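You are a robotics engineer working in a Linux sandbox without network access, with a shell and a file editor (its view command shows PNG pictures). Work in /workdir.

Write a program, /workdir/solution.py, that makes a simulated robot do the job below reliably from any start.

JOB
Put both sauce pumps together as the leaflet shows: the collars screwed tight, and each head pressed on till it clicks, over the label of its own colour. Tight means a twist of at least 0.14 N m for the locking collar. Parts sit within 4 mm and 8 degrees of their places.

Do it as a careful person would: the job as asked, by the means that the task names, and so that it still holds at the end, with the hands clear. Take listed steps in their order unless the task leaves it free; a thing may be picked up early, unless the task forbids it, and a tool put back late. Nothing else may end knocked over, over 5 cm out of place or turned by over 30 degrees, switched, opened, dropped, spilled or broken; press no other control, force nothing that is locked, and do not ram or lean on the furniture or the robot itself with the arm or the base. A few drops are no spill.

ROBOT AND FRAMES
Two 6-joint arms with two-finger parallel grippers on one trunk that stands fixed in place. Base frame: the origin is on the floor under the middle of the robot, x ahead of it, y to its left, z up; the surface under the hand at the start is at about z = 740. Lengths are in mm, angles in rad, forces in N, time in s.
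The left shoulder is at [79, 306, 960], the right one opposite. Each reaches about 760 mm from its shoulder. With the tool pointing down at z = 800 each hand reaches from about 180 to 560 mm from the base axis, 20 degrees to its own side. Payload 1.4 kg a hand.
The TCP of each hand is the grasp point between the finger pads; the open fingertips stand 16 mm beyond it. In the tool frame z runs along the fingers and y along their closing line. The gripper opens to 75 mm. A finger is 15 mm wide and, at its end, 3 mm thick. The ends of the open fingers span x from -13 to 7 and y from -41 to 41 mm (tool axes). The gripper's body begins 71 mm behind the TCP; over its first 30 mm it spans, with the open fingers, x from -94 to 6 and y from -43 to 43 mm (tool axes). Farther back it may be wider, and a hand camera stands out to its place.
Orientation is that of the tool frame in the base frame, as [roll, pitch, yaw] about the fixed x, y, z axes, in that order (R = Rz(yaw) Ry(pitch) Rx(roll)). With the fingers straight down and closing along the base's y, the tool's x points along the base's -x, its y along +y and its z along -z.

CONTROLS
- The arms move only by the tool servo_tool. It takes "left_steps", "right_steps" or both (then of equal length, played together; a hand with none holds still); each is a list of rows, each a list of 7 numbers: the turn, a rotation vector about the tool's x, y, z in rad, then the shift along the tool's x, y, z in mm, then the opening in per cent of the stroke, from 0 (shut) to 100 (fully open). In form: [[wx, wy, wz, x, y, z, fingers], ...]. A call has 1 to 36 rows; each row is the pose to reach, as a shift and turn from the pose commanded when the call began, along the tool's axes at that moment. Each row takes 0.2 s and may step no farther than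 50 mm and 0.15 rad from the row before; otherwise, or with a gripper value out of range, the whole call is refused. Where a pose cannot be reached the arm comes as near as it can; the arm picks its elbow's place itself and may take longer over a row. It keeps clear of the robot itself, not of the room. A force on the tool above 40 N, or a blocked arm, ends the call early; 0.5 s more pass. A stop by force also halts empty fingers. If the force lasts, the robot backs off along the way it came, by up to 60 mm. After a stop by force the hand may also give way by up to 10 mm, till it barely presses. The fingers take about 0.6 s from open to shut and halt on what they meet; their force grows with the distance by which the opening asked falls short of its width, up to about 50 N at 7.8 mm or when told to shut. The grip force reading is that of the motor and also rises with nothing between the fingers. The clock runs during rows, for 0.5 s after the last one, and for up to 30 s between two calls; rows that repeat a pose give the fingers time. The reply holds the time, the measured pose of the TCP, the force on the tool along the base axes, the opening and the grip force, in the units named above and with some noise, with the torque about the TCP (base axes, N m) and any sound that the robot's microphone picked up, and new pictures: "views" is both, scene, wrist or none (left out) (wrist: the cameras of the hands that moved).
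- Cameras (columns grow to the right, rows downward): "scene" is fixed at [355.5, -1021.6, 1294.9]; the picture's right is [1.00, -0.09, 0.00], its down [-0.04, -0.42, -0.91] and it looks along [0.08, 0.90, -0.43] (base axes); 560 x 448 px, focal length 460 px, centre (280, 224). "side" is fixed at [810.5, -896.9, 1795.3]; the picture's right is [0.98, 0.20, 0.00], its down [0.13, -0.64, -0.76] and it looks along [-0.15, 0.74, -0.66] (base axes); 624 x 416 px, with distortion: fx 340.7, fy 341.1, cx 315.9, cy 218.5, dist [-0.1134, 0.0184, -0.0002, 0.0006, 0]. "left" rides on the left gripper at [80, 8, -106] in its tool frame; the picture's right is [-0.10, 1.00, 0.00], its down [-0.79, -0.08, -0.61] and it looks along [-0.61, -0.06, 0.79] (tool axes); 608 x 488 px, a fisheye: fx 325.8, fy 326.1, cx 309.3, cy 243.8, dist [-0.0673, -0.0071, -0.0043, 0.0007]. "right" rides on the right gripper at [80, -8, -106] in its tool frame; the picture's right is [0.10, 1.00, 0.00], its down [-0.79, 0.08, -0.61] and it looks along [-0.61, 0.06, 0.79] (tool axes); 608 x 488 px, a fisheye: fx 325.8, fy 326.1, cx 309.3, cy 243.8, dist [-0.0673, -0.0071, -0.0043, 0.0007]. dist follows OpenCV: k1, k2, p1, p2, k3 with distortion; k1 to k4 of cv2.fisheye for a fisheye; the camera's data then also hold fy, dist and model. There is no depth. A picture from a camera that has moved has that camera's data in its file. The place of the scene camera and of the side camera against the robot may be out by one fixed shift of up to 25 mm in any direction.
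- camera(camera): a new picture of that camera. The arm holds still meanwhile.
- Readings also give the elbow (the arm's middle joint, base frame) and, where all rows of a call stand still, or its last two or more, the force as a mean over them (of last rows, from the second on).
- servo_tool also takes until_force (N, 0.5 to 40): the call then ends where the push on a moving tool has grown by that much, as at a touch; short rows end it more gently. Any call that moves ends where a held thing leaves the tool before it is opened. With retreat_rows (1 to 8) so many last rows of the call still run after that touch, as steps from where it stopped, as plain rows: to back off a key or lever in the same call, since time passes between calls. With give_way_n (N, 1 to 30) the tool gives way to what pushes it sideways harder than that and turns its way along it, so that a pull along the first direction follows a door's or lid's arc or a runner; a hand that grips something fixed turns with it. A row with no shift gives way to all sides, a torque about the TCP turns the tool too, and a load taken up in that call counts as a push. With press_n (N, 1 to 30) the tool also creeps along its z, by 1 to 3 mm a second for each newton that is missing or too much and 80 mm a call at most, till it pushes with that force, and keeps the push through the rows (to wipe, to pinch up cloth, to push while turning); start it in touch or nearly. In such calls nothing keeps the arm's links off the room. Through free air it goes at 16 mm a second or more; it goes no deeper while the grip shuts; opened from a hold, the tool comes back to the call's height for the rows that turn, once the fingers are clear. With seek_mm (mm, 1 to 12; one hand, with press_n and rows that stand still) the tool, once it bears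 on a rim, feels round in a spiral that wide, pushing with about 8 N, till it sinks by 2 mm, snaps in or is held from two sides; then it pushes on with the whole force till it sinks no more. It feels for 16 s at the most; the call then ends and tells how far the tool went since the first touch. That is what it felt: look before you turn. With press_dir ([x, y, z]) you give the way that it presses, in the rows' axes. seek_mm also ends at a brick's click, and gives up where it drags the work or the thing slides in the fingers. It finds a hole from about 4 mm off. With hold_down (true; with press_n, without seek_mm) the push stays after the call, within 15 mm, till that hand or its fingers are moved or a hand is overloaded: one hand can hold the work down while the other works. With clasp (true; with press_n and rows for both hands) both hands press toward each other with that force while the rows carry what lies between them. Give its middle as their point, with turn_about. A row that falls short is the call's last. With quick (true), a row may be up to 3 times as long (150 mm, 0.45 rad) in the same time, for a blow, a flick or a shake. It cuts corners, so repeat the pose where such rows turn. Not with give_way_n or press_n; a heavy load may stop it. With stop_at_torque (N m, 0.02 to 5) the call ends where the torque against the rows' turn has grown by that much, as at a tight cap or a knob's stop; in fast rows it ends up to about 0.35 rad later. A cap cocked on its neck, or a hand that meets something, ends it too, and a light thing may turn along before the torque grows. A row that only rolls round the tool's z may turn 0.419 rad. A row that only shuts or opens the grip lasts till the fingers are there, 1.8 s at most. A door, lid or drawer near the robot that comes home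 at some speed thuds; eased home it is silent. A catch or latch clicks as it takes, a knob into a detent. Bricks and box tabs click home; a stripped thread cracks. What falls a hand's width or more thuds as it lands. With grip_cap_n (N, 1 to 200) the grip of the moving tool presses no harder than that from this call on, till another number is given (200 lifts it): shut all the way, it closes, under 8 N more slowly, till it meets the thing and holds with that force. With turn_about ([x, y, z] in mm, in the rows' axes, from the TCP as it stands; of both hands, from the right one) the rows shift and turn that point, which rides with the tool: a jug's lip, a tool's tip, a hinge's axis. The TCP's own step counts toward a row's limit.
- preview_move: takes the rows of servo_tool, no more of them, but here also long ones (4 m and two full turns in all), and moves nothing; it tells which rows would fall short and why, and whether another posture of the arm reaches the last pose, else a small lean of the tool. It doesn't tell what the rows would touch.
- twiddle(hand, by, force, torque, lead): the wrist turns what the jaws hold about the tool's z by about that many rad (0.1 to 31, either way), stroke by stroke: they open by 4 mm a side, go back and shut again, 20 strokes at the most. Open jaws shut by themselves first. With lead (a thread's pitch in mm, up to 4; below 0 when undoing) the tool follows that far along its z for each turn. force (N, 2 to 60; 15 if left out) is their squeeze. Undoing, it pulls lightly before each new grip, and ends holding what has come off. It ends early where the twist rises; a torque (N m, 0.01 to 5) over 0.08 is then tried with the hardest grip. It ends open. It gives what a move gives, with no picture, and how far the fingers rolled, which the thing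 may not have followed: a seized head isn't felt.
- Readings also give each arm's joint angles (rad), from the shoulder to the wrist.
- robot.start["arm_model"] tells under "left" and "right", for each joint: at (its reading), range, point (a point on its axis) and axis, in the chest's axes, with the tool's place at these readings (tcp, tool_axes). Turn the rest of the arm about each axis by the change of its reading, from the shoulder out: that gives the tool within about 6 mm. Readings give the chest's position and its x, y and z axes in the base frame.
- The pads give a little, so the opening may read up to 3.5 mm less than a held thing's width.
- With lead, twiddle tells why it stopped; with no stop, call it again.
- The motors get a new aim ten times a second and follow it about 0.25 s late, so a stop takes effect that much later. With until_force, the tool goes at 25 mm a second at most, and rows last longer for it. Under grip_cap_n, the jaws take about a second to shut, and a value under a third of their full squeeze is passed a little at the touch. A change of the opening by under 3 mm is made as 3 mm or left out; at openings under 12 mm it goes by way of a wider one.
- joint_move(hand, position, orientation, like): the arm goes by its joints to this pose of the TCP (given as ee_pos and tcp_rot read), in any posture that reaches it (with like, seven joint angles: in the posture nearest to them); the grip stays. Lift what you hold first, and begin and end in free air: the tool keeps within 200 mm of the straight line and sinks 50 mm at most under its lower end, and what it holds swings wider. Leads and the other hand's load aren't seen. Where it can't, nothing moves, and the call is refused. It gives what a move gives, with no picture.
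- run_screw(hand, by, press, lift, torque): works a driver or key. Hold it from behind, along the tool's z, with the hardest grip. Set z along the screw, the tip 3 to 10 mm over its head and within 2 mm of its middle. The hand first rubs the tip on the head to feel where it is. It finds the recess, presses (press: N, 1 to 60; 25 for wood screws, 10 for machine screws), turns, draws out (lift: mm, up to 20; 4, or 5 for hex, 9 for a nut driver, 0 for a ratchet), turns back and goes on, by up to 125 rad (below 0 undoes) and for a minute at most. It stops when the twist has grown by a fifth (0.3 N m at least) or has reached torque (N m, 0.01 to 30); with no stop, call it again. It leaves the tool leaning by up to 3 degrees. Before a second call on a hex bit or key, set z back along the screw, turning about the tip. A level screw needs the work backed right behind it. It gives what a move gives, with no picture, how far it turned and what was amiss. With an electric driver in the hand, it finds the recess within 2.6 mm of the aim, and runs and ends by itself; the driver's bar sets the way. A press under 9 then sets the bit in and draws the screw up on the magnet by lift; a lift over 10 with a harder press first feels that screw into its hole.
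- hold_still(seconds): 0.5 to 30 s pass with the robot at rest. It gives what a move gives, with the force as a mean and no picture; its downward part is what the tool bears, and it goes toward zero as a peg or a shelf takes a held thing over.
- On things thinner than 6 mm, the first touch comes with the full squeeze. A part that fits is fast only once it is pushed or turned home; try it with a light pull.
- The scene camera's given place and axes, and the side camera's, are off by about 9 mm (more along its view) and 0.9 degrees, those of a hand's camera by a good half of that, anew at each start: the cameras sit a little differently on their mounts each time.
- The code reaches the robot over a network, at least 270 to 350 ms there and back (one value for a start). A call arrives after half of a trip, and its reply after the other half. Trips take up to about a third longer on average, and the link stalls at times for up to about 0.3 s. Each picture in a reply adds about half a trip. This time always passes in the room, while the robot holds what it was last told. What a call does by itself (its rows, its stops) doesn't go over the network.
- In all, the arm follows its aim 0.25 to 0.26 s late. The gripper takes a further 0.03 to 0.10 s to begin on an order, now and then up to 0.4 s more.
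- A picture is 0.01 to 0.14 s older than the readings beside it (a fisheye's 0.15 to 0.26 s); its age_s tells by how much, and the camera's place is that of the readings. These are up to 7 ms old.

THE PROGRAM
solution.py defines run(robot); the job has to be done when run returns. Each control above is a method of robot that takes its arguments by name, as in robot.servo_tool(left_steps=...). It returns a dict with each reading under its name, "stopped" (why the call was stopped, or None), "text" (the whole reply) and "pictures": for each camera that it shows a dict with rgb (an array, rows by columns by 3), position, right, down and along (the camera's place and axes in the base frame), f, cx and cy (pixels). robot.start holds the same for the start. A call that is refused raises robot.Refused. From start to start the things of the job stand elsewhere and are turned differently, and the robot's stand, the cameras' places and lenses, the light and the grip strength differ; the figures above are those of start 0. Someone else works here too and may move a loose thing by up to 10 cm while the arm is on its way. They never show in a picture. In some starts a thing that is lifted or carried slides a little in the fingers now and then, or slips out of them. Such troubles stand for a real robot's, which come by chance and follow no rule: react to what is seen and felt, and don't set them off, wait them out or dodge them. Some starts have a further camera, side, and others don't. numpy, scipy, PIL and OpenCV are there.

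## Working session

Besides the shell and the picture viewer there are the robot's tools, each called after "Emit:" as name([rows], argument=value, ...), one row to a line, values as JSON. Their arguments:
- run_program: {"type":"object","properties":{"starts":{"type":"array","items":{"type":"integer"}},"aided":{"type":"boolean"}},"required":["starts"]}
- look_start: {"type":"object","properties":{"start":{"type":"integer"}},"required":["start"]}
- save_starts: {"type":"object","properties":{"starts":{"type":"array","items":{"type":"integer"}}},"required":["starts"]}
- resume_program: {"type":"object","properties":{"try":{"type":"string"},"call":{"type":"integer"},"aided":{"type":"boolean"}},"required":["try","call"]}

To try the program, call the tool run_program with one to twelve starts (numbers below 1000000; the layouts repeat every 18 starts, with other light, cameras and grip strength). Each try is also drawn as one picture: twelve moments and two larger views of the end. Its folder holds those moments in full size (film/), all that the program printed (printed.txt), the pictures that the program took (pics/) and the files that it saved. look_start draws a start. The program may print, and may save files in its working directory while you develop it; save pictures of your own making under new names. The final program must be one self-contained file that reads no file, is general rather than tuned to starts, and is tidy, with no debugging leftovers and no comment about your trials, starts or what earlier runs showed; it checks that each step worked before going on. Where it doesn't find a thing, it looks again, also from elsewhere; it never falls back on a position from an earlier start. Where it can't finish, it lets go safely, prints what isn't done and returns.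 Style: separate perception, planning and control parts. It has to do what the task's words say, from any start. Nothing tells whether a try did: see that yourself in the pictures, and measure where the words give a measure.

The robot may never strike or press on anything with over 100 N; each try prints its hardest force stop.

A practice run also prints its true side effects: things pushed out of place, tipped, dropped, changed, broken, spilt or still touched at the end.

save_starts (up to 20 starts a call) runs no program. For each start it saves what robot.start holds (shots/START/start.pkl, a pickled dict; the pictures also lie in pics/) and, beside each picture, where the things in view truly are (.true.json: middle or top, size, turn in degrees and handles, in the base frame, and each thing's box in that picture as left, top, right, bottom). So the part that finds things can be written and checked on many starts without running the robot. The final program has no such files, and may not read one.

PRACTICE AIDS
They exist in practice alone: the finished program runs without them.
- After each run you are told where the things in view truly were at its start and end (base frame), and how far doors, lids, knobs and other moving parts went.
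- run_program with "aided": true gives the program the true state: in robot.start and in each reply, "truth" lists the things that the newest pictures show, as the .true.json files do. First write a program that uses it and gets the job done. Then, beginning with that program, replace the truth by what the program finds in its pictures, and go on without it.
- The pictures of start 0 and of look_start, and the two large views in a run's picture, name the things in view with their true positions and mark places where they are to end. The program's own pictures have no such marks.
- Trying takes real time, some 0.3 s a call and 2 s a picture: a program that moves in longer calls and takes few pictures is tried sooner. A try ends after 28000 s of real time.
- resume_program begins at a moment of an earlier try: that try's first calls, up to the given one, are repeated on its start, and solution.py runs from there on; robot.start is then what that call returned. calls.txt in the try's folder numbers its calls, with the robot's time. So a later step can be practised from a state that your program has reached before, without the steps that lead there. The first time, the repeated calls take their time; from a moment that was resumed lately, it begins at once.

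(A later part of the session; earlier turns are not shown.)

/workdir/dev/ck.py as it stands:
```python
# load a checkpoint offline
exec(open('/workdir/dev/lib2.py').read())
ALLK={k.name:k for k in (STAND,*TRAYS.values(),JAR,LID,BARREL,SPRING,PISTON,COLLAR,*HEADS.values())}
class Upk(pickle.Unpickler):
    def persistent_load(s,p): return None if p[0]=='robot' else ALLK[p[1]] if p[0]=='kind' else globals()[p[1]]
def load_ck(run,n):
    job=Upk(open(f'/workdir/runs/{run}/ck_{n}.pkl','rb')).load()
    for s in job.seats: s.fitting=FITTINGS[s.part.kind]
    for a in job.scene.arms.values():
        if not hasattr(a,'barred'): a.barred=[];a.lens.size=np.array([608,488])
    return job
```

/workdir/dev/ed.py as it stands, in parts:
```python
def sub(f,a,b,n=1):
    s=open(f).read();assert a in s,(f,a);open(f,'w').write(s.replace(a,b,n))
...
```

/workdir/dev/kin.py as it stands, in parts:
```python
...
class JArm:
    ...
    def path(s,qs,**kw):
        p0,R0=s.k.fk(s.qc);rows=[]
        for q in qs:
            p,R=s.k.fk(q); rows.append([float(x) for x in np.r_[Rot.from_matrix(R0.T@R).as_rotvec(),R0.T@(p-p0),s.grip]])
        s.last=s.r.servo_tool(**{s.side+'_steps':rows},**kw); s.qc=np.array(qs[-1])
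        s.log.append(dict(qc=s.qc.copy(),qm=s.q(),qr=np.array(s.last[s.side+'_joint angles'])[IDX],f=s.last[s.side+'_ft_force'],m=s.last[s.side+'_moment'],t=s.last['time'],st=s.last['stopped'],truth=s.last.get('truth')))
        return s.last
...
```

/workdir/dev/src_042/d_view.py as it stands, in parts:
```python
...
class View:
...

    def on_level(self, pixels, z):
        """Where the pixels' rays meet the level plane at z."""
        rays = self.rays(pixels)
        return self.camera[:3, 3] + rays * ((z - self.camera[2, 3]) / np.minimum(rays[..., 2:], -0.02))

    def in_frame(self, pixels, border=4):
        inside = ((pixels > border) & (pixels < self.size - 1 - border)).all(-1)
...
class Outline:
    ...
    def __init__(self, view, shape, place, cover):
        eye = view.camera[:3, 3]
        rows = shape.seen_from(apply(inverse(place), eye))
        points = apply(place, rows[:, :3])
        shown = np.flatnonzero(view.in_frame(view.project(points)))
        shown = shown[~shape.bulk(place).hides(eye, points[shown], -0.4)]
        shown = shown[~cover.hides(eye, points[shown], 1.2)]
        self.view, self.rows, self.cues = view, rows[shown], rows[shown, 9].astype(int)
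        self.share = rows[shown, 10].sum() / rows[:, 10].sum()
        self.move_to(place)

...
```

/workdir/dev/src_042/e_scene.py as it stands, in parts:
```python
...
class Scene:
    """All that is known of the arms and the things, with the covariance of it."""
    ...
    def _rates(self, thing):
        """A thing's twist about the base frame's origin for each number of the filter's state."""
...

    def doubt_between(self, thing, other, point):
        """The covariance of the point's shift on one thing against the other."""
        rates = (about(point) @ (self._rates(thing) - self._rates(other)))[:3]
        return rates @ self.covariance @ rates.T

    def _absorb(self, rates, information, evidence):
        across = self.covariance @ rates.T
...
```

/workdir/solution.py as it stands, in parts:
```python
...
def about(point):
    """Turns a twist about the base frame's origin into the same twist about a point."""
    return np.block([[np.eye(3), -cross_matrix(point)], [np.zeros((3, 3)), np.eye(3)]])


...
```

```bash
cd /workdir && cat src/i_hand.py src/k_screwer.py; grep -n "doubt_between\|on_level\|\.share" dev/x_*.py dev/vw.py dev/ck.py dev/t34.py dev/t4*.py
```

```text
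# ======================================================================
# Control: moving soft arms whose joints stick
# ======================================================================

# A moving joint trails its command by its friction, which grows with its load, and by what its weight pulls.
LAG = np.array([7.2, 7.8, 18.3, 19.5, 17.0, 14.3]) / 1000
LAG_BY_LOAD = np.array([0, 1.94, 0, 0, 8.0, 0]) / 1000
DROOP = np.array([0.3, -1.9, -23.6, 1.2, 0, 0.3]) / 1000
DROOP_BY_LOAD = np.array([0, -0.1, 4.0, -5.0, -3.0, 0]) / 1000
STIFFNESS = np.array([80.0, 80.0, 80.0, 12.0, 10.0, 10.0])
SHOULDER = 1
EVEN_WEIGHTS = np.diag([1, 1, 1, 35, 35, 35])
RUN_UPS = np.array(list(itertools.product((-1.5, -1, 1, 1.5), repeat=6))) * (0.02, 0.03, 0.03, 0.036, 0.036, 0.032)


def learn_lag(learnt, ways, shortfall, gain):
    """Adds to what is learnt of the lag of each joint, backward and forward."""
    learnt += gain * np.clip(shortfall, -0.015, 0.015) * np.array([ways < 0, ways > 0])
    np.clip(learnt, -0.025, 0.025, out=learnt)


class Hand:
    """Drives one arm and its gripper. Rows count from the last command, so that is kept track of."""

    def __init__(self, robot, scene, side):
        self.robot, self.scene, self.side = robot, scene, side
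        self.arm = scene.arms[side]
        self.kinematics = self.arm.kinematics
        self.command = self.kinematics.first_joints.copy()
        self.command_known = True
        self.opening = FULL_OPENING
        self.travel_lag, self.landing_lag = np.zeros((2, 2, 6))
        self.wrench, self.push = np.zeros(6), 0.0
        self.partner = self.hold = None
        self.clicks = 0

    @property
    def joints(self):
        return self.arm.stance.joints

    @property
    def load(self):
        return next((thing for thing in self.scene.things if thing.holder is self.arm), None)

    def lag(self, joints, ways, learnt=None):
        """How far the command must be ahead of joints that turn these ways (-1, 0 or 1)."""
        load = self.kinematics.gravity(joints)
        back, forth = self.travel_lag if learnt is None else learnt
        return (DROOP + DROOP_BY_LOAD * load + ways * (LAG + LAG_BY_LOAD * np.abs(load))
                + (back * (1 - ways) + forth * (1 + ways)) / 2)

    def read(self, reply):
        """Takes the readings of both arms, for an arm at rest creeps on."""
        for hand in (self, self.partner):
            joints = hand.kinematics.solve(read_tool(reply, hand.side))
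            if not np.isnan(joints).any():
                drive = np.clip((hand.command - joints) / 0.01, -1, 1)
                self.scene.take_stances({hand.side: Stance(joints, drive, reply[hand.side + "_grip_width"])})
            hand.wrench = np.r_[reply[hand.side + "_ft_force"], reply[hand.side + "_moment"]]
            hand.clicks += any(sound in reply["text"] for sound in ("snap", "click"))

    def notice_drops(self):
        for hand in (self, self.partner):
            if hand.load and hand.arm.stance.opening < hand.hold.width - 7:
                self.scene.lose(hand.load)
                raise Snag(f"a part slipped out of the {hand.side} hand")

    def call(self, control, **arguments):
        try:
            return getattr(self.robot, control)(**arguments)
        except self.robot.Refused as refusal:
            raise Snag(f"the {self.side} arm refused a move: {refusal}") from refusal

    def play(self, commands, rest=1, **options):
        """Sends commanded postures as rows, and holds the last one for some more."""
        rows = [self.command]
        for command in commands:
            move = difference(self.kinematics.tool(command), self.kinematics.tool(rows[-1]))
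            parts = int(np.ceil(max(np.linalg.norm(move[:3]) / 45, np.linalg.norm(move[3:]) / 0.135, 0.01)))
            rows.extend(np.linspace(rows[-1], command, parts + 1)[1:])
        rows = np.clip(rows[1:] + rows[-1:] * rest, *(self.kinematics.range + (0.005, -0.005)).T)
        for first in range(0, len(rows), 36):
            back = inverse(self.kinematics.tool(self.command))
            moves = [back @ self.kinematics.tool(row) for row in rows[first:first + 36]]
            steps = [[*rotation_vector(move[:3, :3]), *move[:3, 3], self.opening / FULL_OPENING * 100] for move in moves]
            reply = self.call("servo_tool", **{self.side + "_steps": np.array(steps).tolist()}, **options)
            self.command = rows[first:first + 36][-1]
            self.read(reply)
            short = "out of reach" in reply["text"]
            for hand in (self, self.partner) if reply["stopped"] else [self] * short:
                hand.command, hand.command_known = hand.joints + hand.lag(hand.joints, np.zeros(6)), False
            self.notice_drops()
            if reply["stopped"]:
                raise Snag(f"the {self.side} arm stopped: {reply['stopped']}")
            if short:
                raise OutOfReach(f"the {self.side} arm fell short")
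        return reply

    def effort(self, joints, force, point):
        """How much farther to command the joints for a point of the tool (in its frame) to bear down with a force."""
        place = apply(self.kinematics.tool(joints), point)
        return -force / 1000 * self.kinematics.jacobian(joints, place)[2] / STIFFNESS

    def note_push(self, force):
        """A change of its push bends the arm in ways that its readings do not show."""
        self.scene.unsettle(self.arm, (force - self.push) / 10)
        self.push = force

    def follow(self, path, pace=1.0, force=None, point=PAD, **options):
        """Moves through a dense path of postures; at pace 1 the tool goes some 170 mm a second.

        With a force, or two for its beginning and end, the move is in touch and bears down so hard at a point.
        """
        path = np.array(path)
        tools = [self.kinematics.tool(joints) for joints in path]
        moves = np.array([difference(b, a) for a, b in zip(tools, tools[1:])])
        rows = np.maximum(np.linalg.norm(moves[:, :3], axis=1) / 34, np.abs(np.diff(path, axis=0)).max(1) / 0.1) / pace
        rows = np.r_[0, np.cumsum(rows + 1e-6)]
        times = np.linspace(0, 1, 3 + int(1.25 * rows[-1]))
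        times = rows[-1] * (times - 0.1 * np.sin(2 * np.pi * times))
        path = np.array([np.interp(times, rows, angles) for angles in path.T]).T
        ways, turned, commands = np.zeros(6), path[0], []
        for joints in path[1:]:
            moving = np.abs(joints - turned) > 0.002
            ways, turned = np.where(moving, np.sign(joints - turned), ways), np.where(moving, joints, turned)
            commands.append(joints + self.lag(joints, ways))
        first, last = np.broadcast_to(force or 0, 2)
        self.note_push(last)
        if force is None:
            reply = self.play(commands, rest=2, **options)
            learn_lag(self.travel_lag, ways, path[-1] - self.joints, 0.35)
            return reply
        commands = [command + self.effort(joints, first, point) for command, joints in zip(commands, path[1:])]
        rise = np.linspace(0, last - first, 1 + int(np.ceil(abs(last - first) / 2.5)))[1:]
        return self.play(commands + [commands[-1] + self.effort(path[-1], more, point) for more in rise], rest=2, **options)

    def regain_command(self):
        """After a stop neither arm's command is known; a move by the joints, in free air, sets it anew."""
        if not self.command_known:
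            tool = self.kinematics.tool(self.joints)
            roll, pitch = np.arctan2(tool[2, 1], tool[2, 2]), -np.arcsin(tool[2, 0])
            reply = self.call("joint_move", hand=self.side, position=tool[:3, 3].tolist(),
                              orientation=[roll, pitch, np.arctan2(tool[1, 0], tool[0, 0])])
            self.command, self.command_known = self.joints.copy(), True
            self.read(reply)

    def travel(self, goal):
        """Goes to a posture by a clear route; where the robot will not go on, it turns back and shuns that posture."""
        if np.abs(goal - self.joints).max() > 0.02:
            path = Space(self.scene, self.arm).route(goal, self.arm.stance.opening if self.load else self.opening)
            try:
                self.follow(path)
            except OutOfReach:
                self.arm.barred.append(self.joints)
                passed = np.abs(np.array(path) - self.joints).max(1).argmin()
                self.follow([self.joints, *path[passed::-1]])
                raise
        self.regain_command()

    def withdraw(self):
        if np.abs(parked(self.arm) - self.joints).max() > 0.08 or not self.command_known:
            self.travel(parked(self.arm))

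    def trace(self, tools, pace, force=None, point=PAD, **options):
        """Moves the tool through a dense row of true poses, the first of which is its own."""
        path = self.arm.joints_for(np.array(tools))
        path = path[:np.r_[self.kinematics.leeway(path[1:]) > -0.12, False].argmin() + 1]
        if len(path) < 2 or np.isnan(path).any():
            raise OutOfReach(f"the {self.side} arm cannot reach there")
        return self.follow(path - path[0] + self.joints, pace, force, point, **options)

    def slide(self, target, pace=0.4, force=None, point=PAD):
        """Moves the tool in a straight line to a true pose."""
        twist = difference(target, self.arm.tool)
        shares = np.linspace(0, 1, 2 + int(max(np.linalg.norm(twist[:3]) / 4, np.linalg.norm(twist[3:]) / 0.03)))
        return self.trace([nudged(self.arm.tool, twist * share) for share in shares], pace, force, point)

    def rise(self, height):
        self.slide(shifted(self.arm.tool, EZ * height))

    def miss(self, target, point):
        """The twist about a point of the tool (in its frame) that would bring the tool to a pose."""
        return about(self.arm.tool[:3, :3] @ point) @ difference(target, self.arm.tool)

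    def run_up(self, point):
        """Turns of all joints, none of them small, that together bring a point of the tool nearly straight down."""
        twists = RUN_UPS @ (about(apply(self.arm.tool, point)) @ self.arm.joint_rates()).T
        costs = (((twists + (0, 0, 13, 0, 0, 0)) * (1, 1, 0.5, 30, 30, 20)) ** 2).sum(1)
        return RUN_UPS[np.where(RUN_UPS[:, SHOULDER] > 0, costs, np.inf).argmin()]

    def land(self, target, run_up):
        """Backs off and comes to a pose again, for only joints that are under way stop where they should."""
        goal = self.joints + self.arm.errors[PLAY] * self.arm.stance.drive
        goal = goal + self.arm.joints_for(target) - self.arm.joints_for(self.arm.tool)
        if not self.kinematics.leeway(goal) > -0.12:
            raise OutOfReach(f"the {self.side} arm cannot reach there")
        ways = np.sign(run_up)
        end = goal + self.lag(goal, ways, self.landing_lag) - self.arm.errors[PLAY] * ways
        back = goal - run_up + self.lag(goal, -ways)
        self.play([*np.linspace(self.command, back, 4)[1:], back, back, *np.linspace(end - run_up, end, 8)[1:], end, end,
                   goal + self.lag(goal, 0 * ways)], rest=0)
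        return goal - self.joints

    def settle(self, target, point, within, weights=EVEN_WEIGHTS, tries=8):
        """Lands anew till the weighted miss at a point of the tool (in its frame) is within so many mm."""
        run_up = self.run_up(point)
        for count in range(tries):
            if np.linalg.norm(weights @ self.miss(target, point)) < within * (1 + 0.08 * count):
                break
            learn_lag(self.landing_lag, np.sign(run_up), self.land(target, run_up), max(0.6 - 0.1 * count, 0.3))

    def arc(self, point):
        """The twist about a point for each mm that the shoulder alone lifts it."""
        twist = about(point) @ self.arm.joint_rates()[:, SHOULDER]
        return twist / twist[2]

    def dip(self, point, depth):
        """Lowers a point by the shoulder alone: the other joints stay stuck, so the way is known exactly."""
        ways = np.eye(6)[SHOULDER] * np.sign(depth)
        turn = ways * abs(depth / (about(point) @ self.arm.joint_rates())[2, SHOULDER])
        start = self.joints + self.lag(self.joints, ways)
        self.play(np.linspace(start, start + turn, 4))

    def relax(self):
        """Takes the push out of the joints without moving them."""
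        self.note_push(0)
        self.play([self.joints + self.lag(self.joints, np.zeros(6))], rest=0)

    def set_opening(self, opening, **options):
        self.opening = min(opening, FULL_OPENING)
        return self.play([self.command], rest=4, **options)

    def picture(self):
        reply = self.play([], views="wrist")
        view = View(reply["pictures"][self.side], self.side, self.scene.stances())
        self.scene.aim(view)
        return view


# ======================================================================
# Control: screwing a collar on
# ======================================================================

THREAD_LEAD = 2.0
TIGHT = 0.27
STACK_PLAY = 0.09


class Screwer:
    """Turns one collar stroke by stroke, in ever smaller steps as the twist (N m) rises, till it is tight."""

    def __init__(self, handler, seat):
        self.handler, self.scene, self.seat, self.collar = handler, handler.scene, seat, seat.part
        self.name = f"screwing the {seat.colour} pump's collar tight"
        self.hold, self.stroke = HOLDS[COLLAR][0], None
        self.idle_moments = []
        self.turned, self.tight = 0.0, False

    @property
    def hand(self):
        return self.handler.worker

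    def tool_at(self, angle):
        """The tool's pose so far into a stroke."""
        return pose(self.collar.pose[:3, 3]) @ grip_of(self.hold, self.stroke.azimuth - angle, self.stroke.pitch)

    def swing_round(self, start, end):
        """Takes the open hand round the collar from one angle of the stroke to another."""
        astray = difference(self.hand.arm.tool, self.tool_at(start))
        self.hand.trace([nudged(self.tool_at(start + share * (end - start)), astray * (1 - share))
                         for share in np.linspace(0, 1, 50)], 1.0)

    def twist(self):
        """The moment against the turn, beyond what the arm's own friction showed while the collar ran free."""
        if len(self.idle_moments) < 8:
            self.idle_moments.append(self.hand.wrench[5])
        return self.hand.wrench[5] - np.median(self.idle_moments)

    def turn(self):
        """One stroke with the collar in hand; gives how far it went."""
        first, axis, point = self.hand.arm.tool, self.collar.middle, self.collar.place[:3, 3]

        def turn_to(angle, force):
            target = shifted(swing(EZ, axis, -angle) @ first, -EZ * THREAD_LEAD * angle / (2 * np.pi))
            self.hand.slide(target, 0.8, force, point)

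        angle, twist = 0.0, 0.1 if self.idle_moments else 0.0
        while angle < self.stroke.sweep and twist < TIGHT:
            angle = min(angle + (0.3 if twist < 0.08 else 0.06 if twist < 0.15 else 0.025), self.stroke.sweep)
            turn_to(angle, 2.5)
            twist = self.twist()
        self.tight = twist >= TIGHT
        if self.tight:
            angle -= STACK_PLAY + twist / STIFFNESS[5]
            turn_to(angle, 0)
        self.turned += angle
        return angle

    def check(self):
        """Makes sure that the collar got tight at the bottom of its thread."""
        self.seat.go_farther()
        self.handler.eyes.look(self.hand, self.seat.support, self.collar)
        if not (self.tight and self.seat.holds()):
            raise Snag("the collar does not get tight in its place")

    def do(self):
        self.stroke = self.stroke or plan_stroke(self.scene, self.seat)
        angle = middle = self.stroke.sweep / 2
        self.handler.reach_for(self.stroke.arm, self.collar, lambda: self.tool_at(middle),
                               self.hold.width + RELEASE_OPENING, self.seat.stack)
        self.tight, enough = False, self.turned + 8 * np.pi
        while not self.tight and self.turned < enough:
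            self.swing_round(angle, 0)
            self.handler.grip(self.collar, self.hold, lambda: self.tool_at(0))
            angle = self.turn()
            self.handler.release()
            self.scene.loosen(self.collar, spread(0.7, 0.7, 0.01, 0.01))
        self.swing_round(angle, middle)
        self.hand.rise(headroom(self.hand.arm.tool, self.seat.stack))
        self.check()
dev/x_harness.py:74:wrapm(Fitter,'measure',lambda s,r,*a,**k:log(' measured',rel(s.seat),'q %.2f'%r,'sd',np.sqrt(np.diag(s.scene.doubt_between(s.part,s.seat.support,s.part.pose[:3,3]))).round(2),'st %.1f'%np.degrees(tilt_of(s.seat.support.pose)),'|',tru(s.part),tru(s.seat.support)))
```

```bash
cd /workdir && python - <<'E'
import sys; sys.path.insert(0,'dev')
from ed import sub
sub('src/e_scene.py','''    def doubt_between(self, thing, other, point):
        """The covariance of the point's shift on one thing against the other."""
        rates = (about(point) @ (self._rates(thing) - self._rates(other)))[:3]
        return rates @ self.covariance @ rates.T

''','')
sub('src/d_view.py','''    def on_level(self, pixels, z):
        """Where the pixels' rays meet the level plane at z."""
        rays = self.rays(pixels)
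        return self.camera[:3, 3] + rays * ((z - self.camera[2, 3]) / np.minimum(rays[..., 2:], -0.02))

''','')
sub('src/d_view.py','''        self.share = rows[shown, 10].sum() / rows[:, 10].sum()
''','')
E
cat > /tmp/add.py <<'E'

def _doubt_between(self, thing, other, point):
    rates = (about(point) @ (self._rates(thing) - self._rates(other)))[:3]
    return rates @ self.covariance @ rates.T
Scene.doubt_between=_doubt_between
E
cat /tmp/add.py dev/x_harness.py > /tmp/h.py && cp /tmp/h.py dev/x_harness.py; cat dev/ed.py; dev/build.sh; tail -15 solution.py; grep -n "def rays\|\.rays(" solution.py
```

```text
def sub(f,a,b,n=1):
    s=open(f).read();assert a in s,(f,a);open(f,'w').write(s.replace(a,b,n))
def between(f,a,b,new):
    s=open(f).read();i=s.index(a);k=s.index(b,i) if b else len(s);open(f,'w').write(s[:i]+new+s[k:])
2759 solution.py
            with contextlib.suppress(*TROUBLES):
                action()
        undone = [step.name for step in self.steps] if self.seats else ["the whole job"]
        print("Not done: " + "; ".join(undone) if undone else "Both pumps are together.")


def run(robot):
    job = Job(robot)
    try:
        job.prepare()
        job.work()
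    except TROUBLES as trouble:
        print("Giving up:", trouble)
    finally:
        job.finish()
610:    def rays(self, pixels):
1163:        hidden = view.cover.hides(eye, eye + 260 * view.rays(pixels.reshape(-1, 2)), 4).reshape(pixels.shape[:2])
```

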